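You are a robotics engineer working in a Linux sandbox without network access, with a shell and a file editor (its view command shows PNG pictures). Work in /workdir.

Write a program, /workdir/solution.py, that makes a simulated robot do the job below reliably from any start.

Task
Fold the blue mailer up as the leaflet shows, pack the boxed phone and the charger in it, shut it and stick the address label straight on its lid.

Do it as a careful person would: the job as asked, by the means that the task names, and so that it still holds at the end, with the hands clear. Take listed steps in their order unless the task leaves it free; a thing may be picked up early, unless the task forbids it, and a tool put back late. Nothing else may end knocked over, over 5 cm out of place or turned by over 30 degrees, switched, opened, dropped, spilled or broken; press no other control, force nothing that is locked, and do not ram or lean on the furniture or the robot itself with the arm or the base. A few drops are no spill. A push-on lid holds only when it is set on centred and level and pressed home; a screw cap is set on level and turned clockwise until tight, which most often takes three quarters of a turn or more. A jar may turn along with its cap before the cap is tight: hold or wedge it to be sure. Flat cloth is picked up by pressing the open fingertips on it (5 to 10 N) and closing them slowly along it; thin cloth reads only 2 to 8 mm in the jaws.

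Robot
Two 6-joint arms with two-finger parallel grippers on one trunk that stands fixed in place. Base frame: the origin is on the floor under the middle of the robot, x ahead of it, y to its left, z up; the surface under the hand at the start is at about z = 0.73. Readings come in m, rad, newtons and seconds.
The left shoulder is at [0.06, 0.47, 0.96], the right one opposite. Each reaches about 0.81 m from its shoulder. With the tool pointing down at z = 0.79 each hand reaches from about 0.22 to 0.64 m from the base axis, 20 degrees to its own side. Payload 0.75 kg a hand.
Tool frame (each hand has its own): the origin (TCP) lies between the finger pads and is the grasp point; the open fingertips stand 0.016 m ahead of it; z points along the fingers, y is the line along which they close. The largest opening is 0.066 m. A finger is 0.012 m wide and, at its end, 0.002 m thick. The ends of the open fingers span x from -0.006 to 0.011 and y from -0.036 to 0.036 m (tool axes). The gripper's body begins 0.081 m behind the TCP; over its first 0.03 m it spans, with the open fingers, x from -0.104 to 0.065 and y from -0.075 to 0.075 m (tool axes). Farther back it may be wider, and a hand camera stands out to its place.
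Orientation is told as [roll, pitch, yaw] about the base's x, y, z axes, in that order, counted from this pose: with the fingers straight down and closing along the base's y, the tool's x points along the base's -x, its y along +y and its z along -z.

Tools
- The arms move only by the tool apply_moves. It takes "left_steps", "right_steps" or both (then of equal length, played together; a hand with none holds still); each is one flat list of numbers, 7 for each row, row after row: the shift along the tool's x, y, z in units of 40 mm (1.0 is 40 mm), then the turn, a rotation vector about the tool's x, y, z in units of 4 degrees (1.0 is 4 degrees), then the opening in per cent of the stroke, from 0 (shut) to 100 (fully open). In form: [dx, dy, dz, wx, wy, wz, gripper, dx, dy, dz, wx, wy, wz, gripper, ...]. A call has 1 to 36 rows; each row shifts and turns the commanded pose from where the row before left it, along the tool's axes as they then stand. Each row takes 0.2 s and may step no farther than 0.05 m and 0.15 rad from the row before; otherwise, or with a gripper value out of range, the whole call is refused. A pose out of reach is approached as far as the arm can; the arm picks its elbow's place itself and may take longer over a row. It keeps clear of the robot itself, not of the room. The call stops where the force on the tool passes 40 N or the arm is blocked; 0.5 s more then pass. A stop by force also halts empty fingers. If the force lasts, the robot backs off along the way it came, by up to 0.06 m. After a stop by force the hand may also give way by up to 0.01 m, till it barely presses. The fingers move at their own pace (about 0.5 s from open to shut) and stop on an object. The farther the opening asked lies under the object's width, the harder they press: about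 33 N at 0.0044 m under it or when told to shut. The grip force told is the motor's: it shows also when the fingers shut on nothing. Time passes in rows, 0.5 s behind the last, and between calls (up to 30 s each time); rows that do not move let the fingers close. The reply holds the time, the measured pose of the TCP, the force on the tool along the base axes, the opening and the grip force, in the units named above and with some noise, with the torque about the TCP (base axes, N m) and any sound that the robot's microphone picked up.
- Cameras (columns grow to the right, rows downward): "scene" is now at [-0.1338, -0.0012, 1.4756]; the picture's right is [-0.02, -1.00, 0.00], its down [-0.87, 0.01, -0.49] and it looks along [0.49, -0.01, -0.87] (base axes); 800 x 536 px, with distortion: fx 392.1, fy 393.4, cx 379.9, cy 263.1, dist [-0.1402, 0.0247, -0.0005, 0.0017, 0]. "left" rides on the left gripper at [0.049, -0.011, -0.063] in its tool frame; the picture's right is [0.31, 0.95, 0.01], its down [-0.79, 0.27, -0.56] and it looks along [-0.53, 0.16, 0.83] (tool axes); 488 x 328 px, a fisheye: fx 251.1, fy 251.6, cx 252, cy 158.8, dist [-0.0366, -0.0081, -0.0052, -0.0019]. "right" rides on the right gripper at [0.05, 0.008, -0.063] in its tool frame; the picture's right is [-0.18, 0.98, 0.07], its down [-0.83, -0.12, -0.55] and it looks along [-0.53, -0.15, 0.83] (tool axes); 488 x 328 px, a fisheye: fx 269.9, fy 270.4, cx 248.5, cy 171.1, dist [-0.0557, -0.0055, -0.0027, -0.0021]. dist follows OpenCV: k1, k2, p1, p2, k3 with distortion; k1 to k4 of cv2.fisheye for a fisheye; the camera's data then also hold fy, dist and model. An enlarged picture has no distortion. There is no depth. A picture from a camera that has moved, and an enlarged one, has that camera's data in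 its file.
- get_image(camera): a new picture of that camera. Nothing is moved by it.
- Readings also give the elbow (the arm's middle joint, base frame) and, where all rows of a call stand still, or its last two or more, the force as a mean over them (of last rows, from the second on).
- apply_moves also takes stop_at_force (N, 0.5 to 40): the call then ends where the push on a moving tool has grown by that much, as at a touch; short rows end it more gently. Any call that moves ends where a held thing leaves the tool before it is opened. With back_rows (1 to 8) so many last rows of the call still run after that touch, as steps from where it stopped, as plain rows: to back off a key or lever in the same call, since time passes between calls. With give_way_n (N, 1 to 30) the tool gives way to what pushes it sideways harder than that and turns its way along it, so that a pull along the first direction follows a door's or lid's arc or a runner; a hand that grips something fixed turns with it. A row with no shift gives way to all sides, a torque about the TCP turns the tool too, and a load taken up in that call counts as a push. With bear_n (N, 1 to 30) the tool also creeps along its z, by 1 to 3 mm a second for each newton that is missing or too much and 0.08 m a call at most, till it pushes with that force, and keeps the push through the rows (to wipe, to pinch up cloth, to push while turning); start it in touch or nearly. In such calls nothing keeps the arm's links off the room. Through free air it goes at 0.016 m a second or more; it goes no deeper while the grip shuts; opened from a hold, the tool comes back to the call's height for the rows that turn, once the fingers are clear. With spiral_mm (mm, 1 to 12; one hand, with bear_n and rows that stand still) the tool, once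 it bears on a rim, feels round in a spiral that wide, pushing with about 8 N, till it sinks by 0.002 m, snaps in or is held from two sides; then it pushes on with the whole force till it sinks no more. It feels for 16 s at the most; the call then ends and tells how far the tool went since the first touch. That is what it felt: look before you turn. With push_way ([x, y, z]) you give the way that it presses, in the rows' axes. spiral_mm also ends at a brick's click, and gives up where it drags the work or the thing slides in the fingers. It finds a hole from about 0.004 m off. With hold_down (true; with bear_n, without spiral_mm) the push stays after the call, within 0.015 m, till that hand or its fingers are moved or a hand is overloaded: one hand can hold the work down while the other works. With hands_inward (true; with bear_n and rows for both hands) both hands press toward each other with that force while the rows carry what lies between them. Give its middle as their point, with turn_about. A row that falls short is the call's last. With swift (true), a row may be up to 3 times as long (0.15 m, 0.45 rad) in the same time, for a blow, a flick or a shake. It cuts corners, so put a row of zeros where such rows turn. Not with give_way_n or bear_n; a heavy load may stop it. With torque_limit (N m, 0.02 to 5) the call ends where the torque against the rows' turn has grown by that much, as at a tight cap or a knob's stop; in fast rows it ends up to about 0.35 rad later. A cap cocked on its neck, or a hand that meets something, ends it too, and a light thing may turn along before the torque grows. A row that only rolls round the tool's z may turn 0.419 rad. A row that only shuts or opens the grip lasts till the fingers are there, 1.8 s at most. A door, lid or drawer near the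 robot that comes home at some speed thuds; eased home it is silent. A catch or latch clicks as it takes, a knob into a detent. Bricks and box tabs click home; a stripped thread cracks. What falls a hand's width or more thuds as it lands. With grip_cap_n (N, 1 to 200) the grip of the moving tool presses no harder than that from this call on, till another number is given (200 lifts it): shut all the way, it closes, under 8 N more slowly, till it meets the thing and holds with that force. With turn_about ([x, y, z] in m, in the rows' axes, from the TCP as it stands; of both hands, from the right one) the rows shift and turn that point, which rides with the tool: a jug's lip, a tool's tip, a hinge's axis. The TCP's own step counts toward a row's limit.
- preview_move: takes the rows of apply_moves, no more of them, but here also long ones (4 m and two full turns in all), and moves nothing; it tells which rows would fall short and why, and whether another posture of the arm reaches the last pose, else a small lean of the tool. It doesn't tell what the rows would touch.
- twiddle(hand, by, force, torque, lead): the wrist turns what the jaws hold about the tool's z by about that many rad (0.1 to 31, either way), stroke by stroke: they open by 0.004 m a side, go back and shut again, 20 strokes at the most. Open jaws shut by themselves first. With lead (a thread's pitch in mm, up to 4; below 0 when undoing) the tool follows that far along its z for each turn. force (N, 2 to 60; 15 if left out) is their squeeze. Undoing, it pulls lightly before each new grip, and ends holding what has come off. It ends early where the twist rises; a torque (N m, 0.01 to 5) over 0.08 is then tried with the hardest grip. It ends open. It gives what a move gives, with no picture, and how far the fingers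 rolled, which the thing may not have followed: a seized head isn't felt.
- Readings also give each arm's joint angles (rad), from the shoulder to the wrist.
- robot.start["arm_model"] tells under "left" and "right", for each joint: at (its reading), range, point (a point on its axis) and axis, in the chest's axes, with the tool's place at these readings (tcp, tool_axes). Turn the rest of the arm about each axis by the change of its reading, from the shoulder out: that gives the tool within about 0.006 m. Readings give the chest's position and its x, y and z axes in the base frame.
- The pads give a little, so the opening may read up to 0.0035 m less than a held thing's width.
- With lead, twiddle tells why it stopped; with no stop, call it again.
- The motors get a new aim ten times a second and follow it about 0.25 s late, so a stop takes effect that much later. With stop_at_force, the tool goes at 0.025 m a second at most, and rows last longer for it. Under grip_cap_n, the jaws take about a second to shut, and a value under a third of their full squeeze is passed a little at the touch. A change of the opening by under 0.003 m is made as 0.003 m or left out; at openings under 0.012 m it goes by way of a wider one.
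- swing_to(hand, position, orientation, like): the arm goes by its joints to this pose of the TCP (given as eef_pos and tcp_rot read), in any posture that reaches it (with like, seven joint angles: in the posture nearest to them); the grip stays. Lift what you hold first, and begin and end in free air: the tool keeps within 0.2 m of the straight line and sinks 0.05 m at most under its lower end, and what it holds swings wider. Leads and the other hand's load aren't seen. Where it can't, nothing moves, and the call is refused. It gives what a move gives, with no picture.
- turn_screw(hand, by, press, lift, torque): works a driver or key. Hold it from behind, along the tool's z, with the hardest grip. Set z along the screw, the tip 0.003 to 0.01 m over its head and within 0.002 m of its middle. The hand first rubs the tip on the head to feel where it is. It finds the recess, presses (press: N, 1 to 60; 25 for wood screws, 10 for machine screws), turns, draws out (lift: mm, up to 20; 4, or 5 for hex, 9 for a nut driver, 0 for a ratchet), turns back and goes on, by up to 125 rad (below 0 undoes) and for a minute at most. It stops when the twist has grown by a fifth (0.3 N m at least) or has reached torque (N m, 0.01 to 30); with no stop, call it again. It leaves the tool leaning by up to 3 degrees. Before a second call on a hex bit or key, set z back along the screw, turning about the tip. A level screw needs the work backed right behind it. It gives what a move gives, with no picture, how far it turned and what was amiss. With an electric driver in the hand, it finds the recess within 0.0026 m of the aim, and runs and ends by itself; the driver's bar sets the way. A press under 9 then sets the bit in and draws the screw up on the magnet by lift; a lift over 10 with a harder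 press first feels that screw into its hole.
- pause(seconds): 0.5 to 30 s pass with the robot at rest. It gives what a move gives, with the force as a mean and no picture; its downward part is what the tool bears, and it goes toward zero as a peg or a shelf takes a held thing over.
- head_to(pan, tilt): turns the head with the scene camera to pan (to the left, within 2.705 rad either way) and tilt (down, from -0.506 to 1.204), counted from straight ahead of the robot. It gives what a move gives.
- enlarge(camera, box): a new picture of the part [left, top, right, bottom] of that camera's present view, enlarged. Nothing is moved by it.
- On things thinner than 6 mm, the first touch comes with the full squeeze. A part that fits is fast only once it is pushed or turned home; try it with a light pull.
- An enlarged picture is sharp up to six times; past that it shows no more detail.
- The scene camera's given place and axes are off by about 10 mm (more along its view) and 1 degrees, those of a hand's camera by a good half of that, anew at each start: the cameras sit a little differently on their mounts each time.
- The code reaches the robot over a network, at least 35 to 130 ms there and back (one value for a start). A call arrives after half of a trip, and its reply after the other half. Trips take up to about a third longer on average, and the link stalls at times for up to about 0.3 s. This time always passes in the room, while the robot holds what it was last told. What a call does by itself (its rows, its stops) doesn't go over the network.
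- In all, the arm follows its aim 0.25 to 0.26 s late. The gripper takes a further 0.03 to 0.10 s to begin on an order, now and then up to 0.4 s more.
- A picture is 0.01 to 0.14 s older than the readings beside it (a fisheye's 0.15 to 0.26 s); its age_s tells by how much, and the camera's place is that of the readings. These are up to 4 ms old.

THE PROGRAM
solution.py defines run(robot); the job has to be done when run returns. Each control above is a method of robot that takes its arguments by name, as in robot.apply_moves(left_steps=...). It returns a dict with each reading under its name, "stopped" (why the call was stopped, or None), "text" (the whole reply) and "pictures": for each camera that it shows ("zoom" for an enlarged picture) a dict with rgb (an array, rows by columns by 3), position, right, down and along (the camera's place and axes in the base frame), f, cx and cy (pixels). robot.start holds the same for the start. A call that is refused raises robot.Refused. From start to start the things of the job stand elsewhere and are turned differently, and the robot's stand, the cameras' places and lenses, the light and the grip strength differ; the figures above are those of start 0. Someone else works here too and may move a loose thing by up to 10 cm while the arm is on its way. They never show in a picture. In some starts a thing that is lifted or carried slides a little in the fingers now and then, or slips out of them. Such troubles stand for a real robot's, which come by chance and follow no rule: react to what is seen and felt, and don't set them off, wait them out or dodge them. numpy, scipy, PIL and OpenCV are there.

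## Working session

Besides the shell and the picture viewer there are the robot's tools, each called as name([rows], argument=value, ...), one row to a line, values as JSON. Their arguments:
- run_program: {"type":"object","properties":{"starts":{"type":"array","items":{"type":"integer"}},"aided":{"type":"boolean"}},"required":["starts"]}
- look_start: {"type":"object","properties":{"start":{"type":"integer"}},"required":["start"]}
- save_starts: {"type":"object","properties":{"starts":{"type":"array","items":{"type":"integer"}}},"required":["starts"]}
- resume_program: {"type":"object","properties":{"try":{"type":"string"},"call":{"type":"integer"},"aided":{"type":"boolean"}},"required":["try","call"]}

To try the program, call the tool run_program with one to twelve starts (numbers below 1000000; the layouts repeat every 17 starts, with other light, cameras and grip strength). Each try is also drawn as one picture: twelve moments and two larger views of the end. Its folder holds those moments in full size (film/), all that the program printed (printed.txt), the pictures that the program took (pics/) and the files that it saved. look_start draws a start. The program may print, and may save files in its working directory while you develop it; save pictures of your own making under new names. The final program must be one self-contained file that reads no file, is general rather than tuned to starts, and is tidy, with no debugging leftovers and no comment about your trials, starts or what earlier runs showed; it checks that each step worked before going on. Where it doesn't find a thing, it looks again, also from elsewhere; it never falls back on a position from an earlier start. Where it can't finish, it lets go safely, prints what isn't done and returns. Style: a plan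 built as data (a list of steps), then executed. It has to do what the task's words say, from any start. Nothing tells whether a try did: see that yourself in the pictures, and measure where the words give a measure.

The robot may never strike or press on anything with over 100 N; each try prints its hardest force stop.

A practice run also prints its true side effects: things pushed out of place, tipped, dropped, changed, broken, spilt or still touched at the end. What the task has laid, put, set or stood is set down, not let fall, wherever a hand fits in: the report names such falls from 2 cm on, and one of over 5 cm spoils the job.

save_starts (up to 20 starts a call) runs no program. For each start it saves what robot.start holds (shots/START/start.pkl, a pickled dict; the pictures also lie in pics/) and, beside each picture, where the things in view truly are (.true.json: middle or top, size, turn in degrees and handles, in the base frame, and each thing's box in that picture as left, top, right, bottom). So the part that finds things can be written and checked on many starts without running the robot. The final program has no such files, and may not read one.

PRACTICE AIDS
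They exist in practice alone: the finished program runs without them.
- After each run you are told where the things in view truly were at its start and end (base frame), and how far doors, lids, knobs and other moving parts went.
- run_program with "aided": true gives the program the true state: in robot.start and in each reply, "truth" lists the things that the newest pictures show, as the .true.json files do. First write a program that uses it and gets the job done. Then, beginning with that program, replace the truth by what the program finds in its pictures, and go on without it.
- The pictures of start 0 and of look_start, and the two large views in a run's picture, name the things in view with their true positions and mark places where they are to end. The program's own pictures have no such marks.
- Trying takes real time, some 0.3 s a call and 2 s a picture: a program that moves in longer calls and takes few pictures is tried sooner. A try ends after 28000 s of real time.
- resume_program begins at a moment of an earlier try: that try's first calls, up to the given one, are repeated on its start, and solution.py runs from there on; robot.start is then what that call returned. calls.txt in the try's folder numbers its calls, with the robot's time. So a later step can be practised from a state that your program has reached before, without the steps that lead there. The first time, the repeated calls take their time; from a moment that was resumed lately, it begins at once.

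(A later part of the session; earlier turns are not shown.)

```bash
cd /workdir && cat src/h_job.py | head -420
```

```text
# The job

MIRROR = np.diag([1.0, -1.0, 1.0, 1.0])
LID_TOP = 60.5
NEAREST = 0.285


class Hands:
    """Simple moves at the mailer. They are written for the left hand and mirrored for the right one."""

    def __init__(self, body):
        self.body = body
        self.box = None
        self.angles = {name: 0.0 for name in PANELS}
        self.things = {}
        self.grips = {}
        self.spins = {hand: 150 for hand in HANDS}

    def at(self, hand, tip, axes, opening=0, finger=0, force=(0, 0, 0), on=np.eye(4), frame=None):
        """An aim for one fingertip (finger is 1 or -1), or for the middle between the two."""
        frame = self.box if frame is None else frame
        point = mm(2, finger * opening / 2, 16)
        T, force = on @ pose(axes, mm(*tip) - axes @ point), np.array(force, float)
        if hand == "right":
            T, point, force = MIRROR @ T @ MIRROR, point * [1, -1, 1], force * [1, -1, 1]
        return Aim(frame @ T, frame[:3, :3] @ force, point, opening / 1000)

    def play(self, paths, step=30, **options):
        self.body.move(paths, step=step / 1000, **options)

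    def go(self, hand, *aims, **options):
        self.play({hand: aims}, **options)

    def wait(self, seconds):
        self.body.call("pause", seconds=seconds)

    def gripped(self, hand, what, low=1, high=4):
        width = 1000 * self.body.reply[hand + "_grip_width"]
        if not low <= width <= high:
            raise Trouble(f"the {hand} hand has no hold on the {what}")
        return width

    def miss(self, hand):
        goal = self.body.arms[hand].goal
        return apply(self.body.where(hand), goal.at) - apply(goal.T, goal.at)

    def let_go(self, hand, way=(0, 0, 60)):
        T = self.body.arms[hand].goal.T
        self.go(hand, Aim(T), Aim(pose(p=self.box[:3, :3] @ (mm(*way) * [1, SIDE[hand], 1])) @ T), step=20)

    def release(self, hand, opening=20):
        """Unload the hand, open it and draw it back along its fingers."""
        T = self.body.arms[hand].goal.T
        self.grips.pop(hand, None)
        self.go(hand, Aim(T), Aim(T, opening=opening / 1000), rest=2, step=5, grip_cap_n=200)
        self.go(hand, Aim(T @ pose(p=mm(0, 0, -70))), step=20)

    def rest_aim(self, hand):
        return self.at(hand, (-20, 215, 135), lean(80, 15, np.clip(self.spins[hand], 35, 225)), 20)

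    def park(self, **spins):
        """Bring the named hands to rest beside the mailer, then give them these spins."""
        for hand in spins.keys() & self.grips.keys():
            self.release(hand)
        paths = {hand: [self.rest_aim(hand)] for hand in spins}
        self.spins.update(spins)
        paths = {hand: path + [self.rest_aim(hand)] for hand, path in paths.items()
                 if not np.allclose(self.rest_aim(hand).T, self.body.arms[hand].goal.T, atol=0.03)}
        if paths:
            self.play(paths)
        for hand in spins:
            if self.body.arms[hand].adrift:
                self.body.swing(hand, self.rest_aim(hand).T)

    def park_free_hands(self):
        self.park(**{hand: self.spins[hand] for hand in HANDS if hand not in self.grips})

    def hold_down(self, hand, x, y, axes, force=20):
        def tips(z, force=0):
            return self.at(hand, (x, y, z), axes, force=(0, 0, -force))

        self.go(hand, tips(75), tips(9))
        self.go(hand, tips(3), tips(2, force), step=4)

    def hold_front(self, hand):
        def jaws(z, opening, force=0):
            return self.at(hand, (-52, 45 + 0.33 * z, z), lean(90, 18, 270), opening, force=(0, 0, -force))

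        self.park(**{hand: 240})
        self.go(hand, jaws(85, 40), jaws(22, 26), step=20)
        self.go(hand, jaws(22, 8), jaws(22, 0), jaws(22, 0), jaws(22, 0), jaws(22, 0, 14), step=5)
        self.grips[hand] = "front"
        self.gripped(hand, "front wall")

    def on_side(self, hand, z, opening=0, force=0, roll=0):
        return self.at(hand, (-5 - 0.16 * z, 90, z), tilted(-12.5, roll, 180), opening, force=(0, 0, -force))

    def hold_side(self, hand):
        """Hold the mailer by its finished side wall, else by the two ears."""
        if self.grips.get(hand) == "side":
            return
        if self.angles[hand + " inner"] > 170:
            self.park(**{hand: 180})
            self.go(hand, self.on_side(hand, 85, 30), self.on_side(hand, 20, 26), step=20)
            self.go(hand, *[self.on_side(hand, 20)] * 4, self.on_side(hand, 20, 0, 10))
            self.gripped(hand, "side wall", 6, 11)
        else:
            self.clamp_ears(hand)
        self.grips[hand] = "side"

    def on_ears(self, hand, z, opening, force=0):
        return self.at(hand, (11 - 0.1 * z, 89.5, z), tilted(-26, 0, 0), opening, force=(0, 0, -force))

    def clamp_ears(self, hand):
        """Stand on the floor astride the ears, and shut on them while the other hand keeps the back wall upright."""
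        other, lid = OTHER[hand], self.angles["lid"]
        self.park(left=0, right=0)
        self.go(hand, self.on_ears(hand, 85, 40), self.on_ears(hand, 10, 40), step=20)
        self.go(hand, self.on_ears(hand, 4, 40, 12), step=4)
        self.pinch_wing(other, 35)
        self.go(other, *[self.on_wing(other, -lid / 4.5, back, lid + 2, 35) for back in span(self.angles["back"], 88, 12)],
                step=8)
        self.angles.update(back=88)
        self.go(hand, *[self.on_ears(hand, 8, opening) for opening in (40, 20, 8, 8, 8)], self.on_ears(hand, 4, 8, 12), step=4)
        self.go(hand, self.on_ears(hand, 4, 0, 12), rest=3)
        self.gripped(hand, "ears")

    def on_wing(self, hand, wing, back, lid, rise=0):
        return self.at(hand, (176, 110, 1.5), turn(EZ, -rise) @ lean(90, 90, 0),
                       on=panel_pose("left wing", {"left wing": wing, "back": back, "lid": lid}))

    def pinch_wing(self, hand, rise=0):
        """Take the lid's wing from the side; near the table the hand comes from above to keep its rail clear."""
        back, lid, wing = self.angles["back"], self.angles["lid"], self.angles[hand + " wing"]
        slope = np.interp(back + lid, [15, 36, 60, 75], [40, 25, 10, 0])
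        place = spot("left wing", {"back": back, "lid": lid, "left wing": wing}, (176, 108, 1.5))[0]
        axes = panel_pose("left wing", {"back": back, "lid": lid, "left wing": slope})[:3, :3]
        axes = axes @ turn(EZ, -rise) @ lean(90, 90, 0)
        self.go(hand, self.at(hand, (90, 200, 125), lean(65, 25, 15), 44), self.at(hand, place - 55 * axes[:, 2], axes, 44))
        self.go(hand, self.at(hand, place, axes, 44), step=15)
        self.go(hand, self.on_wing(hand, slope, back, lid, rise), rest=3, step=3)
        self.grips[hand] = "wing"
        self.gripped(hand, "wing")

    def on_flap(self, hand, lid, flap, opening=0, off=0, force=0):
        return self.at(hand, (242.5 + 0.14 * off, 57 + off, 1.5), turn(EZ, -8) @ lean(90, 90, 0), opening,
                       force=(0, 0, -force), on=panel_pose("flap", {"back": 90, "lid": lid, "flap": flap}))

    def hold_flap(self, hand):
        if self.grips.get(hand) == "flap":
            return
        now = self.angles["lid"], self.angles["flap"]
        opening = 18 if self.angles[hand + " wing"] > 45 else 36
        self.park(**{hand: 240 - 0.8 * now[1]})
        self.go(hand, self.at(hand, (30, 185, 180), lean(75, 50, self.spins[hand]), opening),
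                self.on_flap(hand, *now, opening, 55), self.on_flap(hand, *now, opening), step=20)
        self.go(hand, self.on_flap(hand, *now), rest=3)
        self.grips[hand] = "flap"
        self.gripped(hand, "tuck flap")

    def bend(self, hand, lid, flap, force=0):
        """With the tuck flap in the hand, bring the lid and the flap to these angles."""
        now = np.array([self.angles["lid"], self.angles["flap"]])
        way = np.linspace(now, (lid, flap), 2 + int(np.abs(now - (lid, flap)).max() / 20))
        self.angles.update(lid=lid, flap=flap)
        self.go(hand, *[self.on_flap(hand, *angles, force=force) for angles in way[1:]], step=12)

    def move_mailer(self, goal):
        """Carry the mailer along the table by a wall, or drag it by its two flat sides."""
        def tips(hand, z, force=0):
            x, back = (40, 12) if self.angles["back"] < 15 else (20, 0)
            return self.at(hand, (x, 123, z), tilted(back, 6, 90), force=(0, 0, -force))

        def moved(hand, push):
            aim = self.body.arms[hand].goal
            T = goal @ inv(self.box) @ aim.T
            force = push * (0.75 * unit(T[:3, 3] - aim.T[:3, 3]) - EZ)
            return [Aim(aim.T, force, aim.at), Aim(T, force, aim.at), Aim(T, aim.force, aim.at)]

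        if self.angles["right inner"] > 170:
            self.park(left=self.spins["left"])
            self.hold_side("right")
            self.go("right", *moved("right", 0), step=8)
            self.box = goal
        elif self.angles["front"] > 70:
            self.park(right=self.spins["right"])
            self.hold_front("left")
            self.go("left", *moved("left", 0), step=8)
            self.box = goal
            self.release("left", 24)
        else:
            self.park(left=90, right=90)
            self.play({hand: [tips(hand, 80), tips(hand, 9)] for hand in HANDS})
            self.play({hand: [tips(hand, 3), tips(hand, 2, 10)] for hand in HANDS}, step=4)
            self.play({hand: moved(hand, 10) for hand in HANDS}, step=8)
            self.box = goal
            self.play({hand: [tips(hand, 3), tips(hand, 80)] for hand in HANDS}, step=20)


class Folder(Hands):
    """The folds. Card springs back by about half, so each one is bent well past square and held there."""

    # For each angle of an ear: the hand's lean backward and outward, its spin and its opening.
    EAR_HAND = {"back": np.array([(0, -2, 26, 265, 62), (20, -4, 26, 262, 57), (40, -5, 24, 255, 50),
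                                  (60, -7, 20, 250, 38), (80, -14, 13, 246, 22), (100, -17, 8, 240, 8),
                                  (120, -21, 3, 238, 0), (140, -25, 2, 236, 0), (160, -29, 2, 238, 0)]),
                "front": np.array([(0, -3, 12, 240, 0), (90, -11, 10, 240, 0), (160, -3, 12, 240, 0)])}

    def prise(self, edge, azimuth, sway, spin, top, gap):
        """Pin the card behind a crease with one finger, and tip the panel's edge up with the other."""
        out = turn(EZ, azimuth)[:, 0]
        crease, pin, axes = np.cross(out, EZ), np.array([*edge, 0.0]) - (66 - gap) * out, lean(azimuth + 90, sway, spin)
        inner = -np.sign(axes[:, 1] @ out)

        def jaws(angle, z, force=0, width=66, opening=None):
            aim = self.at("left", pin + z * EZ, turn(crease, angle) @ axes, width, inner, (0, 0, -force))
            aim.opening = (width if opening is None else opening) / 1000
            return aim

        self.go("left", jaws(-3, 70), jaws(-3, 11))
        self.go("left", jaws(-3, 4), jaws(-3, 2, 14), step=4)
        self.go("left", *[jaws(angle, 2, 14, 57, 54) for angle in (-3, -3, *span(-3, 1, 0.3))], grip={"left": 0.054},
                grip_cap_n=9)
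        self.go("left", *[jaws(angle, 2, 14, 58, 0) for angle in (1, top)], grip={"left": 0}, step=5, grip_cap_n=13)
        width = self.gripped("left", "card's edge", 42, 64)
        self.go("left", jaws(top, 3, 0, width), grip={"left": width / 1000}, step=5)
        self.go("left", jaws(top, 10), jaws(top, 20), grip={"left": STROKE}, step=10, grip_cap_n=200)
        self.go("left", jaws(0, 70))

    def prise_wing(self):
        self.park(left=0, right=240)
        self.go("left", self.at("left", (120, 140, 100), lean(180, 15, 0), 66))
        self.prise((166, 131.8), 90, 30, 0, 25, 5)

    def prise_front(self):
        self.park(left=240, right=240)
        self.prise((-110, 40), 180, -10, 270, 34, 3.5)

    def raise_back(self):
        """Scoop up the lifted wing and swing the lid and the back wall up by it."""
        def scoop(y, z, opening=36):
            return self.at("left", (176, y, z), lean(90, 45, 0), opening, -1)

        self.park(left=0, right=240)
        self.hold_down("right", -10, 55, lean(90, 15, 250))
        if self.angles["back"] > 12:
            self.pinch_wing("left")
        else:
            self.go("left", scoop(150, 60), scoop(142, 9))
            self.go("left", scoop(136, 3), scoop(120, 3), step=8)
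            self.go("left", scoop(104, 16, 30), self.on_wing("left", 40, 0, 0), step=6, rest=3)
            self.gripped("left", "wing")
        self.swing_back(75, 6)
        self.let_go("right", (-20, 30, 60))
        self.park(right=240)
        self.swing_back(116, 6)
        self.wait(4)
        self.swing_back(58, 0)
        self.release("left", 40)

    def swing_back(self, back, lid):
        way = span(self.angles["back"], back, 15)[1:]
        wings = np.interp(way, [15, 30, 45, 75, 90, 142], [40, 35, 20, 0, 0, -18])
        self.angles.update({"back": back, "left wing": wings[-1]})
        self.go("left", *[self.on_wing("left", wing, angle, lid) for wing, angle in zip(wings, way)], step=12)

    def fold_front(self):
        def finger(angle, push=1):
            axes = turn(EY, -3) @ lean(90, np.interp(angle, [30, 100], [10, 25]), 270)
            place, normal = spot("front", {"front": angle}, (-110 if angle < 90 and push else -95, 42, 0))
            force = 8 * normal
            if angle < 90 and push:
                place, force = place - 15 * EZ, 6 * normal + [3 * normal[2], 0, -2 * normal[0] * normal[2]]
            return self.at("left", place, axes, np.interp(angle, [35, 95], [66, 30]) if push else 30, 1, push * force)

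        start = self.angles["front"]
        x, y, z = spot("front", self.angles, (-110, 42, 0))[0]
        upright = turn(EY, -3) @ lean(90, 10, 270)
        self.park(left=240, right=240)
        self.hold_down("right", 35, 12, lean(90, 30, 270))
        self.go("left", self.at("left", (x - 6, y, z + 50), upright, 66, 1),
                self.at("left", (x - 6, y, z + 12), upright, 66, 1))
        self.go("left", self.at("left", (x - 5, y, max(3, z - 15)), upright, 66, 1), step=10)
        self.angles["front"] = 140
        self.go("left", *map(finger, span(max(20, start), 144, 14)), step=6)
        self.wait(14)
        self.angles["front"] = 85
        self.go("left", *[finger(angle, 0) for angle in (125, 105, 85, 75)], step=10)
        self.let_go("left", (0, 30, 60))
        self.let_go("right", (0, 35, 70))

    def fold_back(self):
        self.park(left=0, right=240)
        self.hold_down("right", -22, 55, lean(90, 15, 250))
        self.pinch_wing("left")
        self.swing_back(83, 6)
        self.let_go("right", (-10, 30, 80))
        self.park(right=240)
        self.swing_back(146, 8)
        self.wait(18)
        self.swing_back(86, 2)
        self.release("left", 40)

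    def fold_ear(self, hand, wall, peak):
        def finger(angle, force=3, off=0, up=0):
            *attitude, opening = (np.interp(angle, table[:, 0], column) for column in table.T[1:])
            axes = tilted(*attitude)
            outer = np.sign(axes[0, 1])
            place, normal = touching(ear, {wall: self.angles[wall], ear: angle},
                                     (88 if wall == "back" else -88, np.interp(angle, [20, 60], [127, 124])),
                                     axes, [outer] if opening > 1 else [-1, 1])
            return self.at(hand, place - off * normal - up * axes[:, 2], axes, opening, outer, force * normal)

        ear, table, start = f"left {wall} ear", self.EAR_HAND[wall], self.angles[f"{hand} {wall} ear"]
        self.go(hand, finger(start, 0, 10, 50), finger(start, 0, 10), step=20)
        self.go(hand, *map(finger, span(start + 15, peak, 20)), step=8)
        self.wait(5)
        self.angles[f"{hand} {wall} ear"] = 90
        self.go(hand, finger(145, 0), finger(120, 0), finger(98, 0), finger(98, 0, 8, 45), step=12)
        self.park(**{hand: 240})

    def fold_back_ear(self, hand):
        """The other hand stands on the floor, and its rail props the lid."""
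        def prop(z, force=0, axes=tilted(-13, 10, 262)):
            return self.at(other, (-3 - 0.1 * z, 48 + 0.28 * z, z), axes, force=(0, 0, -force))

        other = OTHER[hand]
        self.park(left=240, right=240)
        self.go(other, self.at(other, (-30, 100, 100), tilted(-13, 10, 262)), prop(80), prop(9), step=20)
        self.go(other, prop(3), prop(2, 20), step=4)
        self.angles["back"] = 63
        self.go(other, prop(2, 20, tilted(9, 16, 280)), step=6)
        self.fold_ear(hand, "back", 170)
        self.go(other, prop(2, 20), prop(3), prop(80), step=15)

    def fold_front_ear(self, hand):
        self.park(**{hand: 240})
        self.hold_front(OTHER[hand])
        self.angles["front"] = 90
        self.fold_ear(hand, "front", 164)
        self.release(OTHER[hand])

    def crease_side(self, hand):
        """Hold the outer wall down and tip the mailer over it."""
        def tipped(angle, force):
            R = turn(EX, -SIDE[hand] * angle)
            T = self.box @ pose(R, crease - R @ crease) @ inv(self.box) @ hold.T
            return Aim(T, (0, 0, -force), apply(inv(T) @ self.box, crease))

        other, crease = OTHER[hand], mm(0, 93.4 * SIDE[hand], 0)
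        self.hold_side(other)
        hold = self.body.arms[other].goal
        self.park(**{hand: 180})
        self.hold_down(hand, -20, 145, tilted(-4, 14, 180), 14)
        self.go(other, tipped(0, 0), tipped(17, 4), tipped(34, 4), step=12, rest=20)
        self.go(other, tipped(17, 0), tipped(6, 0), step=12)
        self.let_go(hand, (0, 20, 70))
        self.go(other, tipped(0, 0), hold, step=12)

    def raise_side(self, hand):
        """Scoop up the side's lifted edge with the lower of the open fingers."""
        def scoop(angle, reach, up=0):
            place = spot("left outer", {"left outer": angle}, (-20, 215.1 - reach, 0))[0]
            return self.at(hand, place + up * EZ, lean(86, np.interp(angle, [10, 60], [42, 28]), 180), 66, 1)

        self.hold_side(OTHER[hand])
        self.park(**{hand: 180})
        self.go(hand, scoop(0, -10, 70), scoop(0, -8, 14))
        self.go(hand, scoop(0, -3, 4), scoop(2, 12), step=5)
        self.angles[hand + " outer"] = 40
        self.go(hand, *[scoop(angle, 16) for angle in span(15, 88, 15)], step=10, rest=8)
        self.go(hand, scoop(65, 16), scoop(48, 14), scoop(34, 10), scoop(32, -14), scoop(32, -14, 45), step=12)

    def roll_side(self, hand):
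        """Push the outer wall upright, roll the inner wall over the ears and work its tab into the slot."""
        def pushing(outer, force=2, off=0, up=0):
            axes = lean(86, np.interp(outer + roll, [50, 85], [42, 22]), 180)
            place, _ = touching("left inner", {"left outer": outer, "left inner": roll}, (-20, 171), axes)
            return self.at(hand, place + off * EY - up * axes[:, 2], axes, 0, -1, (0, -force, 0))

        def rolling(angle):
            place, normal = spot("left inner", {"left outer": 90, "left inner": angle},
                                 (angle / 15 - 20, np.interp(angle, [25, 50, 100, 150], [177, 181, 183, 199]), 0))
            back, out = (np.interp(angle, [30, 65, 90, 130], keys) for keys in ([1, 1, -2, -12], [22, 22, 18, 0]))
            reach = (np.interp(angle, [30, 75, 95], [112, 103, 96]) - place[1]) / np.cos(np.radians(out))
            return self.at(hand, place + np.interp(angle, [20, 90], [2, 0]) * EY, tilted(back, out, 180), reach, -1,
                           4 * normal - [0, 2, 2 * (angle > 100)])

        self.hold_side(OTHER[hand])
        self.park(**{hand: 180})
        outer, roll = self.angles[hand + " outer"], self.angles[hand + " inner"]
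        self.go(hand, pushing(outer, 0, 16, 70), pushing(outer, 0, 14), step=20)
        self.angles.update({hand + " outer": 90, hand + " inner": 180})
        self.go(hand, *map(pushing, span(outer, 85, 12)), *map(rolling, span(roll + 25, 175, 13)), step=6)
        self.go(hand, self.on_side(hand, 20, 24), self.on_side(hand, 11, 24, 3), step=3)
        clicks = self.body.clicks
        self.go(hand, self.on_side(hand, 12), step=3, rest=4)
        self.gripped(hand, "rolled wall", 6, 12)
        for _ in range(3):
            caught = self.body.clicks > clicks
            self.go(hand, *[self.on_side(hand, 16, 0, 20, roll) for roll in (-10, -10, -10, 0)], step=3)
            if caught:
                break
        self.release(hand, 24)

    def open_lid_wide(self):
        """Bend the lid back, out of the way of the side walls and of the things that go in."""
        self.clamp_ears("right")
        self.go("right", self.on_ears("right", 4, 0, 19))
        way = span(self.angles["lid"], -70, 15)[1:]
        self.angles.update(back=80, lid=-35)
        self.go("left", *[self.on_wing("left", -lid / 4.5, 88, lid, 35) for lid in way], step=12)
        self.wait(4)
        self.go("left", *[self.on_wing("left", -lid / 4.5, 88, lid, 35) for lid in (-52, -35)], step=12)
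        self.release("left", 40)
        self.release("right")

    def fold_flap(self):
```

```bash
cd /workdir && sed -n 420,620p src/h_job.py
```

```text
    def fold_flap(self):
        self.hold_flap("left")
        self.bend("left", 0, self.angles["flap"], 6)
        self.bend("left", 0, 138, 6)
        self.wait(8)
        self.bend("left", 0, 75, 6)

    def fold_wing(self, hand):
        def finger(angle, force=3, off=0, out=0):
            axes = lean(np.interp(angle, [0, 60, 150], [75, 90, 108]), 72, 180)
            place, normal = touching("left wing", {"back": 90, "left wing": angle}, (165, 122), axes)
            return self.at(hand, place - off * normal - out * axes[:, 2], axes, force=force * normal)

        start = self.angles[hand + " wing"]
        self.hold_flap(OTHER[hand])
        if hand in self.grips:
            self.release(hand)
        else:
            self.park(**{hand: 180})
        self.bend(OTHER[hand], 0, 75, 6)
        self.go(hand, self.at(hand, (45, 195, 150), lean(75, 72, 180)), finger(start, 0, 14, 50), finger(start, 0, 14))
        self.go(hand, *map(finger, span(start, 155, 20)), step=8)
        self.wait(4)
        self.angles[hand + " wing"], self.spins[hand] = 90, 180
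        self.go(hand, finger(135, 0), finger(110, 0), finger(90, 0), finger(90, 0, 0, 40), step=12)

    def on_lid(self, hand, lid, reach, y, axes, force=0, off=0):
        place, normal = spot("lid", {"back": 90, "lid": lid}, (110.4 + reach, y, -off))
        return self.at(hand, place, axes, force=force * normal)

    def shut_lid(self):
        """The right hand leads the lid down while the left one pushes the tuck flap in behind the front wall."""
        def lead(lid, force=3.5, off=1):
            return self.on_lid("right", lid, 50, 4, tilted(20, 54, 175), force, off)

        def tuck(lid, flap, off=0, up=0):
            axes = tilted(-18, 14, 195)
            place, normal = touching("flap", {"back": 90, "lid": lid, "flap": flap},
                                     (np.interp(lid, [54, 66], [252, 241]), 0), axes)
            return self.at("left", place - off * normal + up * EZ, axes, force=5 * normal * (off == 0))

        if self.angles["lid"] < 40:
            self.hold_flap("left")
            self.park(right=180)
            self.bend("left", 48, 78)
        else:
            self.park(left=180, right=180)
        lid, flap = self.angles["lid"], self.angles["flap"]
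        self.go("right", self.at("right", (30, 130, 150), tilted(10, 40, 180)), lead(lid, 0, 40), lead(lid, 0, 9))
        self.go("right", lead(lid), step=3)
        if "left" in self.grips:
            self.release("left", 16)
        self.angles.update(lid=53)
        self.go("right", lead(53), step=3)
        self.go("left", self.at("left", (-70, 120, 120), lean(70, 40, 160)), tuck(53, flap, 14, 10))
        self.go("left", *[tuck(53, angle) for angle in span(flap, 116, 14)], step=4)
        self.angles.update(lid=66, flap=104)
        self.play({"left": [tuck(59, 116), tuck(66, 112)], "right": [lead(59), lead(67)]}, step=3)
        self.go("left", tuck(66, 100, 3), tuck(66, 100, 16, 25), self.at("left", (-65, 60, 135), tilted(0, 15, 180)), step=20)
        self.angles.update(lid=85, flap=93)
        self.go("right", lead(76), lead(85), step=3)
        self.press_lid()
        self.go("right", lead(85, 0), lead(85, 0, 13), step=3)
        self.let_go("right", (0, 20, 40))
        self.spins.update(left=180)
        self.park(right=180)
        self.wait(10)
        self.leave_lid()

    def press_lid(self):
        self.go("left", *[self.on_lid("left", 90, 80, 45, tilted(0, 15, 180), 0, off) for off in (50, 16)])
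        self.go("left", self.on_lid("left", 90, 80, 45, tilted(0, 15, 180), 5), step=3, rest=2)

    def leave_lid(self):
        self.go("left", *[self.on_lid("left", 90, 80, 45, tilted(0, 15, 180), 0, off) for off in (0, 8)], step=2)
        self.let_go("left", (0, 20, 50))


class Packer(Folder):
    """Handles the phone, the charger and the label."""

    LABEL_PLACE = pose(p=mm(1, -16, LID_TOP))

    def reaching(self, place):
        """The left hand's lean at a place on the table: away from the robot close by, toward the shoulder far off."""
        x, y, _ = shoulder("left") - place
        if place[0] < NEAREST:
            return 0, 12
        return np.degrees(np.arctan2(y, x)), np.degrees(np.arcsin(np.clip((np.hypot(x, y) - 0.56) / 0.215, 0, 0.6)))

    def slide(self, name, goal):
        """Press two fingertips on a thing and slide it over the table."""
        def tips(place, z, force=(0, 0, 0), opening=24):
            azimuth, tilt = max(map(self.reaching, (self.things[name].T[:3, 3], goal)), key=lambda needed: needed[1])
            return self.at("left", (0, 0, z), lean(azimuth, tilt, 100), opening, force=force, frame=pose(p=place))

        start = self.close_in("left", name, lambda thing: [tips(thing.T[:3, 3], z, opening=66) for z in (90, 45)]).T[:3, 3]
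        force = 4 * unit(goal - start) - 9 * EZ
        self.go("left", tips(start, 25), tips(start, 8))
        self.go("left", tips(start, 0), tips(start, 0, -9 * EZ), step=4)
        self.go("left", tips(start, 0, force), tips(goal, 0, force), tips(goal, 0, -9 * EZ), step=8)
        self.go("left", tips(goal, 0), tips(goal, 90), step=20)

    def pick(self, name):
        def jaws(thing, z, opening=66):
            self.spins["left"] += np.degrees(wrap(2 * (yaw_of(thing.T) - np.radians(self.spins["left"])))) / 2
            return self.at("left", (0, 0, z), lean(0, 0, self.spins["left"]), opening,
                           frame=pose(p=[*thing.T[:2, 3], self.box[2, 3]]))

        def approach(thing):
            self.spins["left"] = 150
            return jaws(thing, 110), jaws(thing, 55)

        thing = self.close_in("left", name, approach)
        self.go("left", jaws(thing, 40), jaws(thing, 24), step=7, rest=1)
        thing = thing._replace(T=pose(p=-self.miss("left")) @ thing.T)
        self.go("left", jaws(thing, 22), jaws(thing, 5), step=5, rest=1)
        if self.miss("left")[2] > 0.006:
            raise Trouble(f"a finger has landed on the {name}")
        self.go("left", jaws(thing, 5, 0), grip={"left": 0}, grip_cap_n=20, rest=6)
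        width = self.gripped("left", name, 1000 * thing.size[1] - 9, 1000 * thing.size[1] + 5)
        self.grips["left"] = name
        self.go("left", jaws(thing, 40, 0), step=10, carrying=True)
        return width

    def pack(self, name, level):
        """Lay a thing lengthwise in the middle of the mailer, on what lies there up to this level."""
        def jaws(x, y, z, opening=0):
            return self.at("left", (x, y, z), lean(0, 0, 90), opening)

        self.park(left=90, right=self.spins["right"])
        width = self.pick(name)
        self.spins["left"] = 90
        self.go("left", jaws(-15, 205, 45), jaws(-10, 185, 88), jaws(-2, 0, 88), step=20, carrying=True)
        y = -self.slipped(name, 80)
        self.go("left", jaws(-2, y, 88), jaws(-1, y, level + 25), step=15, carrying=True)
        self.go("left", jaws(-1, y, level + 5), step=4, rest=1)
        self.gripped("left", name, width - 3, width + 3)
        self.go("left", jaws(-1, y, level + 5, width + 5), grip={"left": (width + 5) / 1000}, grip_cap_n=200, rest=2)
        self.grips.pop("left", None)
        self.go("left", jaws(-1, y, level + 11, width + 9), jaws(-1, y, level + 25, width + 10), step=4)
        self.go("left", jaws(-4, y, 90, width + 10))

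    def on_label(self, frame, azimuth, dip, opening=0, off=0, up=0):
        """An aim at the label's near right corner, which overhangs the feeder."""
        return self.at("right", np.array([-30, 19, up]) + off * turn(EZ, azimuth)[:, 0],
                       lean(azimuth, 90 - dip, azimuth + 90), opening, frame=frame)

    def peel(self):
        """Take the label off its feeder, and tell from which direction it is held."""
        def way_to(label):
            def room(way):
                aim = self.on_label(label.T, *way, 20, 20)
                return min(0.012, PLATFORM.clearance(apply(aim.T, wireframe(hand_parts("right", 0.02)))).min())

            return max([(109, 12), (106, 20), (103, 28), (101, 35), (98, 42)], key=room)

        label = self.close_in("right", LABEL, lambda label: [self.on_label(label.T, 100, 40, 20, 30, 60),
                                                             self.on_label(label.T, *way_to(label), 20, 25)])
        frame, way = label.T, way_to(label)
        self.go("right", self.on_label(frame, *way, 20), step=5, rest=1)
        self.go("right", self.on_label(frame, *way), step=4, rest=4)
        self.grips["right"] = LABEL
        self.go("right", self.on_label(frame, *way, up=40), step=2.5)
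        self.go("right", self.on_label(frame, *way, up=70))
        return way[0]

    def on_print(self, y, z, force=0, opening=40):
        return self.at("left", (0, y, z), tilted(0, 12, 90), opening, force=(0, 0, -force), on=self.LABEL_PLACE)

    def lay_label(self):
        """The left hand keeps the lid down while the label's edge lands, then pins that edge."""
        self.park(left=90, right=190)
        azimuth = self.peel()
        frame = self.box @ self.LABEL_PLACE
        self.go("right", self.on_label(frame, azimuth, 15, up=70), self.on_label(frame, azimuth, 15, up=45), step=20)
        frame = self.straightened(frame, azimuth)
        self.go("left", self.on_print(55, 60), self.on_print(55, 10))
        self.go("left", self.on_print(55, 0, 5), step=4)
        self.go("right", self.on_label(frame, azimuth, 15, up=40), self.on_label(frame, azimuth, 15, up=12), step=3)
        self.go("left", self.on_print(55, 0), self.on_print(50, 14), self.on_print(18, 14), self.on_print(18, 0),
                self.on_print(18, 0, 5), step=5)
        self.go("right", self.on_label(frame, azimuth, 15, 10, up=12), rest=3)
        self.grips.pop("right", None)
        self.go("right", self.on_label(frame, azimuth, 15, 10, 26, 12), step=2)
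        self.go("right", self.on_label(frame, 100, 35, 10, 70, 70))
        self.park(right=190)
        self.go("left", self.on_print(18, 0), self.on_print(18, 15), step=5)
        for y, opening in product((0, -20, 20), (20, 60)):
            self.go("left", *[self.on_print(y, z, force, opening)
                              for z, force in ((14, 0), (0, 0), (0, 6), (0, 6), (0, 6), (0, 0), (14, 0))], step=5)
        self.let_go("left")
```

```bash
cd /workdir && cat src/i_look.py src/j_plan.py
```

```text
class Looker(Packer):
    """Finds the things in the pictures and checks what the hands have done."""

    VIEWPOINTS = [(50, 150, 170, 0, 10, 180), (70, 150, 115, 0, 25, 180), (20, 170, 110, 90, 5, 140),
                  (40, 140, 130, 180, 25, 100), (80, 150, 105, 0, 0, 80), (40, 150, 120, 180, 25, 30),
                  (0, 140, 110, 30, 30, 90), (0, 130, 120, 100, 15, 200)]

    def __init__(self, body):
        super().__init__(body)
        self.wide = self.other_blue = self.seen = None

    def aside(self, hand):
        return Aim(pose(DOWN, (0.26, 0.42 * SIDE[hand], 0.99)))

    def zoom(self, middle, half):
        pixel = self.wide.project(middle)
        half = np.array([1, 0.67]) * half * self.wide.f[0] / np.linalg.norm(middle - self.wide.T[:3, 3])
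        pixel = np.clip(pixel, half, self.wide.size - half)
        return self.body.look("scene", [*pixel - half, *pixel + half])

    def sight_blank(self):
        """The flat blank's rough pose, and the head's picture of it with the rim that shows there."""
        for pan, tilt in ((0, 0.95), (0.25, 0.85), (-0.25, 0.85)):
            self.body.call("head_to", pan=pan, tilt=tilt)
            self.wide = self.body.look("scene")
            blank, share = find_blank(self.wide, 0.73)
            view = self.zoom(apply(blank, mm(60, 0, 0)), 0.29)
            edges = match_blank(view, blank)
            if share > 0.5 and edges:
                return blank, (view, edges)
        raise Trouble("the flat mailer isn't in sight")

    def survey(self):
        """Find the blank, and calibrate the arms and cameras on pictures of it."""
        body = self.body
        for hand in HANDS:
            body.swing(hand, self.aside(hand).T)
        blank, first = self.sight_blank()
        blank, sightings = calibrate(body, [first], blank)
        middle = flat_pose(np.clip(blank[0, 3], 0.3, 0.36), np.clip(blank[1, 3], -0.05, 0.05), blank[2, 3], 0)
        for *tip, azimuth, tilt, spin in self.VIEWPOINTS:
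            self.play({hand: [self.at(hand, tip, lean(azimuth, tilt, spin), 66, frame=middle)] for hand in HANDS}, rest=2)
            for hand in HANDS:
                body.arms[hand].learn_lag(body.reply)
                view = body.look(hand)
                sightings.append((view, match_blank(view, blank)))
        self.play({hand: [self.aside(hand)] for hand in HANDS})
        view = self.zoom(apply(blank, mm(60, 0, 0)), 0.29)
        blank, sightings = calibrate(body, sightings + [(view, match_blank(view, blank))], blank)
        cameras = [view.camera for view, _ in sightings]
        if cameras.count("scene") < 2 or min(map(cameras.count, HANDS)) < 5:
            raise Trouble("the pictures of the flat mailer don't agree")
        self.box, self.seen, self.wide.T = blank, mailer_state(blank, self.angles), body.camera_pose(self.wide)
        card = cv2.dilate(Shape(self.seen, blank[2, 3], self.wide).silhouette(), disc(3))
        self.other_blue = cv2.dilate(np.uint8((blueness(self.wide.rgb) > 0.1 * self.wide.rgb[..., 2] + 4) & (card == 0)), disc(1))

    def tracker(self):
        pixels = self.wide.project(apply(self.box, card_points(self.angles)))
        view = self.zoom(self.wide.on_plane((pixels.min(0) + pixels.max(0)) / 2, self.box[2, 3])[0], 0.27)
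        grid = np.stack(np.meshgrid(*(np.arange(0.5, size, 2) for size in view.size)), -1)
        other_blue = sample(self.other_blue, self.wide.project(apply(view.T, view.rays(grid))).reshape(grid.shape))
        other_blue = (cv2.resize(other_blue, tuple(view.size)) > 0) | cover(view, [self.things[PHONE].points()])
        contents = apply(self.box, cuboid((-35, 35), (-70, 70), (10, 35)))
        return Tracker(view, self.box[2, 3], view.hidden | cover(view, [PLATFORM_EDGE, contents]), other_blue)

    def see(self, *changed):
        """Find the mailer's pose and the angles of its creases anew."""
        for attempt in range(3):
            if attempt == 2:
                for hand in set(HANDS) - self.grips.keys():
                    self.go(hand, self.aside(hand))
            tracker, expected = self.tracker(), mailer_state(self.box, self.angles)
            state = tracker.fit(self.seen, expected, changed)
            self.box = flat_pose(*state[:2] / 1000, self.box[2, 3], np.radians(state[2]))
            if np.hypot(*(state - expected)[:2]) < 25 and tracker.misfit(state) < 0.035 + 0.02 * attempt:
                self.angles.update(zip(CREASES, state[3:]))
                self.angles.update({hand + " inner": 180 for hand in HANDS if self.angles[hand + " outer"] > 82})
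                self.seen = mailer_state(self.box, self.angles)
                return
        raise Trouble("the mailer doesn't look as it should")

    def recognise_near(self, view, name, thing, least=0.6):
        return recognise(view, name, flat_pose(*thing.T[:2, 3], self.box[2, 3], yaw_of(thing.T)), (0.012, 0.012), 10, least)

    def locate(self, name):
        """Look for a thing beside the mailer: from the head, and failing that from the hand."""
        hand, table = "right" if name == LABEL else "left", pose(p=self.box[2, 3] * EZ)
        area = table @ pose(p=(0.44, 0.27 * SIDE[hand], 0))
        self.go(hand, self.aside(hand))
        thing = recognise(self.zoom(area[:3, 3], 0.33), name, area, (0.25, 0.3), 90, 0.4)
        thing = thing and self.recognise_near(self.zoom(thing.T[:3, 3], 0.12), name, thing)
        for x, y in ((270, 330), (410, 380), (540, 330), (540, 180), (410, 220), (270, 200)):
            if not thing:
                self.go(hand, self.at(hand, (x, y, 170), lean(0, 0, 180), 66, frame=table), rest=2)
                thing = recognise(self.body.look(hand), name, table @ pose(p=mm(x + 20, y * SIDE[hand], 0)), (0.12, 0.15), 90)
        if not thing:
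            raise Trouble(f"the {name} isn't in sight")
        self.things[name] = thing

    def clutter(self):
        """Points on the table's left part where other things show, and in the gaps between them."""
        view = self.zoom(np.array([0.44, 0.3, self.box[2, 3]]), 0.33)
        grid = np.stack(np.meshgrid(np.arange(0.25, 0.66, 0.002), np.arange(0.25, 0.56, 0.002), self.box[2, 3]), -1)[:, :, 0]
        pixels = view.project(grid)
        shades = np.log(sample(cv2.GaussianBlur(view.rgb, (0, 0), 1), pixels) + 10)
        edges = cv2.morphologyEx(shades, cv2.MORPH_GRADIENT, disc(1)).max(2) > 0.11
        known = view.hidden | cover(view, [PLATFORM_EDGE, self.things[PHONE].points(), self.things[CHARGER].points(),
                                           apply(self.box, 1.05 * card_points(self.angles))])
        edges = edges & view.inside(pixels) & (sample(np.uint8(known), pixels) == 0)
        parts = ndimage.label(cv2.dilate(np.uint8(edges), disc(4)))[0] * edges
        edges = cv2.dilate(np.uint8(edges & (np.bincount(parts.ravel())[parts] > 40)), np.ones((25, 1)), anchor=(0, 24))
        edges = cv2.morphologyEx(np.pad(edges, 60), cv2.MORPH_CLOSE, np.ones((1, 61)))[60:-60, 60:-60]
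        return grid[::3, ::3][edges[::3, ::3] > 0]

    def close_in(self, hand, name, approach):
        """Bring the hand up to a thing, and anew if the thing has been moved meanwhile."""
        unmoved = False
        for _ in range(5):
            before = self.things[name]
            path = approach(before)
            self.go(hand, *path, rest=2)
            view = self.zoom(before.T[:3, 3], 0.12) if name == LABEL else self.body.look(hand)
            thing = self.recognise_near(view, name, before, least=0.45)
            if thing or unmoved:
                self.things[name] = thing or before
                return self.things[name]
            self.go(hand, path[0])
            self.locate(name)
            unmoved = np.abs(self.things[name].points() - before.points()).max() < 0.006
        raise Trouble(f"the {name} doesn't stay put")

    def shows(self, name, foot, reach, turn_range):
        """A thing's pose against the expected one, if the head sees it there, though maybe partly hidden."""
        view = self.zoom(apply(foot, LOOKS[name].height * EZ), 0.12)
        thing = recognise(view, name, foot, reach, turn_range, 0.56 if name == CHARGER else 0.42)
        return thing and thing._replace(T=inv(foot) @ thing.T)

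    def slipped(self, name, level):
        """How far (mm) to the left of the mailer's middle the held thing hangs."""
        thing = self.shows(name, self.box @ flat_pose(0, 0, level / 1000, np.pi / 2), (0.04, 0.015), 9)
        return 1000 * thing.T[0, 3] if thing and name == PHONE else 0

    def packed(self, name, level):
        return bool(self.shows(name, self.box @ flat_pose(0, 0, level / 1000, np.pi / 2), (0.05, 0.02), 90))

    def straightened(self, frame, azimuth):
        """Where to aim so that the label comes to lie in this frame, however it sits in the fingers."""
        held = self.body.where("right") @ inv(self.on_label(pose(p=FEEDER_HEIGHT * EZ), azimuth, 0).T)
        label = self.shows(LABEL, held, (0.02, 0.02), 24)
        if not label:
            raise Trouble("the label isn't in the fingers")
        return frame @ inv(flat_pose(*label.T[:2, 3], 0, yaw_of(label.T)))

    def labelled(self):
        label = self.shows(LABEL, self.box @ self.LABEL_PLACE @ pose(p=-FEEDER_HEIGHT * EZ), (0.015, 0.04), 15)
        return bool(label) and abs(yaw_of(label.T)) < np.radians(8)


class Rehearsal(Packer):
    """Goes through steps without moving, and notes where the hands and the card would be, in the mailer's frame."""

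    def __init__(self, job, steps):
        super().__init__(copy.copy(job.body))
        self.body.arms = copy.deepcopy(job.body.arms)
        self.box, self.angles = flat_pose(0.34, 0, job.box[2, 3], 0), dict(job.angles)
        self.poses, self.points = {hand: [] for hand in HANDS}, [card_points(self.angles)]
        for hand, arm in self.body.arms.items():
            arm.goal, arm.adrift = self.rest_aim(hand), False
            self.go(hand, arm.goal)
        self.move_mailer(self.box @ pose(p=mm(0, 1, 0)))
        for step in steps:
            step.action(self, *step.arguments)
            self.park_free_hands()
            self.angles.update(step.expected())
            self.points.append(card_points(self.angles))
        if self.angles["flap"] < 45:
            self.move_mailer(self.box @ pose(p=mm(0, 1, 0)))
        points = np.vstack(self.points)
        points = points[points[:, 2].argsort()]
        self.points = points[np.unique(np.round(points[:, :2] / 0.008), axis=0, return_index=True)[1]]

    def play(self, paths, **options):
        for aims in self.body.waypoints(paths, 0.03, 0):
            for hand, aim in zip(paths, aims):
                self.body.arms[hand].goal, self.body.arms[hand].opening = aim, aim.opening
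                self.poses[hand].append(inv(self.box) @ aim.T)
                self.points.append(apply(self.poses[hand][-1], wireframe(hand_parts(hand, aim.opening), 5)))

    def wait(self, seconds):
        pass

    def gripped(self, hand, what, low=1, high=4):
        return (low + high) / 2

    def pick(self, name):
        return 55

    def slipped(self, name, level):
        return 0

    def peel(self):
        return 109

    def straightened(self, frame, azimuth):
        return frame

    def margins(self, box, obstacles):
        """The room (about mm) that joints and obstacles would leave with the mailer at this pose."""
        margins = [1000 * block.clearance(apply(box, self.points)).min() - 5 for block in obstacles]
        above = self.points[self.points[:, 2] > 0.02]
        margins.append(1000 * PLATFORM.clearance(apply(box, above)).min() - 2)
        for hand, poses in self.poses.items():
            q = inverse(hand, box @ np.array(poses[::3]))
            margins += [140 * (1.17 - q[:, 1].max()), 70 * (q[:, 2].min() - 0.5), 140 * (q[:, 4].min() - 0.26),
                        140 * (3.0 - np.abs(q[:, 3::2]).max())]
        return np.array(margins)


class Job(Looker):
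    """Chooses where to work, and carries out and checks the steps."""

    def work_pose(self, rehearsal, box, angles, enough=6):
        """The pose for the mailer, within an unhindered push from this one, that leaves the rehearsed steps most room."""
        def cost(T):
            lack = np.maximum(24 - rehearsal.margins(T, obstacles), 0)
            return np.sqrt((lack ** 2).sum()) + 12 * abs(yaw_of(T)) + 30 * np.linalg.norm(T[:3, 3] - box[:3, 3])

        def unhindered(T):
            room = [min(block.clearance(apply(blend(box, T, s), card)).min() for block in obstacles[1:])
                    for s in np.linspace(0, 1, 8)]
            return min(room) > min(0.008, room[0] - 0.002)

        obstacles, card = [BACKDROP, self.things[LABEL], feeder_of(self.things[LABEL])], card_points(angles)
        best = np.array([0.35, 0.03, 0])
        for pitch, count in ((0.025, 4), (0.01, 2), (0.004, 1)):
            near = best + pitch * np.array(list(product(range(-count, count + 1), repeat=3))) * [1, 1, 5]
            poses = sorted([box] + [flat_pose(x, y, box[2, 3], yaw) for x, y, yaw in near], key=cost)
            goal = next(filter(unhindered, poses))
            best = np.array([*goal[:2, 3], yaw_of(goal)])
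        room = [rehearsal.margins(T, obstacles).min() for T in (box, goal)]
        return box if room[0] > min(enough, room[1] - 4) else goal

    def make_room(self, steps):
        """Move the mailer to a good place for a whole stage, or again when it has drifted into a tight one."""
        for enough in (6 if steps in PLAN else -1, 1):
            if self.angles["flap"] > 45:
                return
            goal = self.work_pose(Rehearsal(self, steps), self.box, self.angles, enough)
            if goal is self.box:
                return
            self.move_mailer(goal)
            self.park_free_hands()
            self.see()

    def swept(self):
        """The points near the table that the card and the hands will pass in the course of the job."""
        ahead, points = copy.copy(self), []
        for steps in PLAN:
            rehearsal = Rehearsal(ahead, steps)
            goal = self.work_pose(rehearsal, ahead.box, ahead.angles)
            points += [apply(blend(ahead.box, goal, s), card_points(ahead.angles)) for s in np.linspace(0.2, 1, 5)]
            points.append(apply(goal, rehearsal.points))
            ahead.box, ahead.angles = goal, rehearsal.angles
        points = np.vstack(points)
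        points = points[points[:, 2] < self.box[2, 3] + 0.03]
        return np.unique(np.round(points / 0.006) * 0.006 * [1, 1, 0], axis=0)

    def clear_table(self):
        """Slide the phone and the charger out of the way of the folding and into easy reach."""
        def lack(name, shift):
            thing, other = self.things[name], self.things[CHARGER if name == PHONE else PHONE]
            way = [thing._replace(T=pose(p=s * shift) @ thing.T) for s in np.linspace(0, 1, 6)]
            passing = [block.clearance(np.vstack([blank, other.points(), clutter]) * [1, 1, 0]).min() for block in way]
            (near, _, _), (far, left, _) = way[-1].points().min(0), way[-1].points().max(0)
            return np.maximum([0.014 - way[-1].clearance(swept).min(),
                               0.035 - way[-1].clearance(other.points() * [1, 1, 0]).min(),
                               -way[-1]._replace(size=mm(40, 92, 0)).clearance(clutter).min(initial=1),
                               np.linalg.norm((way[-1].T[:3, 3] - shoulder("left"))[:2]) - 0.56,
                               3 * (min(0.006, passing[0] - 0.001) - min(passing)),
                               min(0.22 - near, -shift[0]), NEAREST - way[-1].T[0, 3],
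                               min(far - 0.58, shift[0]), min(left - 0.46, shift[1])], 0).sum()

        for name in (LABEL, PHONE, CHARGER):
            self.locate(name)
        self.go("left", self.aside("left"))
        swept, blank, clutter = self.swept(), apply(self.box, card_points(self.angles)), self.clutter()
        shifts = [mm(x, y, 0) for x in range(-165, 166, 15) for y in range(-75, 256, 15)]
        for name in sorted((PHONE, CHARGER), key=lambda name: -self.things[name].T[1, 3]) * 2:
            now = lack(name, np.zeros(3))
            if now > 0.005:
                shift = min(shifts, key=lambda shift: lack(name, shift) + 0.05 * np.linalg.norm(shift))
                if lack(name, shift) < now - 0.004:
                    self.slide(name, self.things[name].T[:3, 3] + shift + 0.006 * unit(shift))
                    self.locate(name)
        self.park_free_hands()
        self.see()

    def stand_clear(self):
        """Let go of everything safely and bring the hands to rest."""
        if self.box is None:
            return
        for hand in HANDS:
            if self.grips.get(hand) in (PHONE, CHARGER):
                self.set_down(hand)
        for hand in HANDS:
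            if not np.allclose(self.body.arms[hand].goal.T, self.rest_aim(hand).T, atol=0.03):
                self.release(hand, min(66, 1000 * self.body.reply[hand + "_grip_width"] + 14))
        self.park(**self.spins)

    def set_down(self, hand):
        T = self.body.arms[hand].goal.T
        try:
            self.go(hand, Aim(pose(p=(self.box[2, 3] + TIP + 0.004 - T[2, 3]) * EZ) @ T), step=5, stop_at_force=12)
        except Trouble:
            self.body.resync(hand)

    def done(self, step, slack):
        if callable(step.goal):
            return step.goal(self, *step.arguments)
        return all(low - slack <= self.angles[name] <= high + slack for name, (low, _, high) in step.goal.items())

    def prepare(self, step):
        for attempt in range(3):
            try:
                return step.action(self)
            except Trouble as trouble:
                print(f"{step.name}: {trouble}")
                self.stand_clear()
        raise Trouble("it didn't work in three tries")

    def carry_out(self, step, following):
        if not callable(step.goal) and self.done(step, 0):
            return
        for attempt in range(4):
            try:
                self.make_room([step] + following)
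                step.action(self, *step.arguments)
                self.park_free_hands()
            except Trouble as trouble:
                print(f"{step.name}: {trouble}")
                self.stand_clear()
            self.angles.update(step.expected())
            self.see(*step.expected())
            if self.done(step, attempt):
                return
        raise Trouble("it didn't work in four tries")


class Step(namedtuple("Step", "name action arguments goal")):
    """The goal is a check, or gives for some creases the least, the usual and the greatest angle afterwards."""

    def expected(self):
        return {} if callable(self.goal) else {name: usual for name, (_, usual, _) in self.goal.items()}


PREPARATION = [Step("find the mailer", Job.survey, (), {}), Step("find the things and make room", Job.clear_table, (), {})]

# The steps of one stage are done with the mailer in one place.
PLAN = [
    [Step("lift the edge of a wing", Job.prise_wing, (), {"left wing": (7, 11, 40)}),
     Step("raise the back wall", Job.raise_back, (), {"back": (38, 50, 100)})],
    [Step("lift the edge of the front wall", Job.prise_front, (), {"front": (8, 13, 100)}),
     Step("fold the front wall up", Job.fold_front, (), {"front": (81, 88, 105)}),
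     Step("fold the back wall up", Job.fold_back, (), {"back": (70, 80, 100)}),
     *[Step(f"fold the {hand} {wall} ear in", action, (hand,), {f"{hand} {wall} ear": (78, 90, 115)})
       for wall, action in (("back", Job.fold_back_ear), ("front", Job.fold_front_ear)) for hand in HANDS]],
    [Step("bend the lid back", Job.open_lid_wide, (), {"lid": (-55, -34, -26)})],
    *[[Step(f"crease the {hand} side wall", Job.crease_side, (hand,), {hand + " outer": (6, 11, 95)}),
       Step(f"raise the {hand} side wall", Job.raise_side, (hand,), {hand + " outer": (24, 40, 95)}),
       Step(f"roll and lock the {hand} side wall", Job.roll_side, (hand,),
            {hand + " outer": (85, 90, 95), hand + " inner": (174, 180, 186)})] for hand in HANDS[::-1]],
    [Step("pack the boxed phone", Job.pack, (PHONE, 3), Job.packed),
     Step("pack the charger", Job.pack, (CHARGER, 20), Job.packed)],
    [Step("fold the tuck flap", Job.fold_flap, (), {"flap": (62, 75, 110)}),
     *[Step(f"fold the {hand} wing", Job.fold_wing, (hand,), {hand + " wing": (84, 92, 120)}) for hand in HANDS[::-1]],
     Step("shut the lid", Job.shut_lid, (), {"lid": (86, 90, 96), "flap": (80, 90, 110)}),
     Step("stick the address label on", Job.lay_label, (), Job.labelled)]]


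def run(robot):
    job = Job(Body(robot))
    todo = [step.name for stage in [PREPARATION] + PLAN for step in stage]
    try:
        for step in PREPARATION:
            job.prepare(step)
            todo.pop(0)
        for stage in PLAN:
            for number, step in enumerate(stage, 1):
                job.carry_out(step, stage[number:])
                todo.pop(0)
        print("The mailer is packed, shut and labelled.")
    except Trouble as trouble:
        print(f"Stopped: {trouble}. Not done: {'; '.join(todo)}.")
        with suppress(Trouble):
            job.stand_clear()
```

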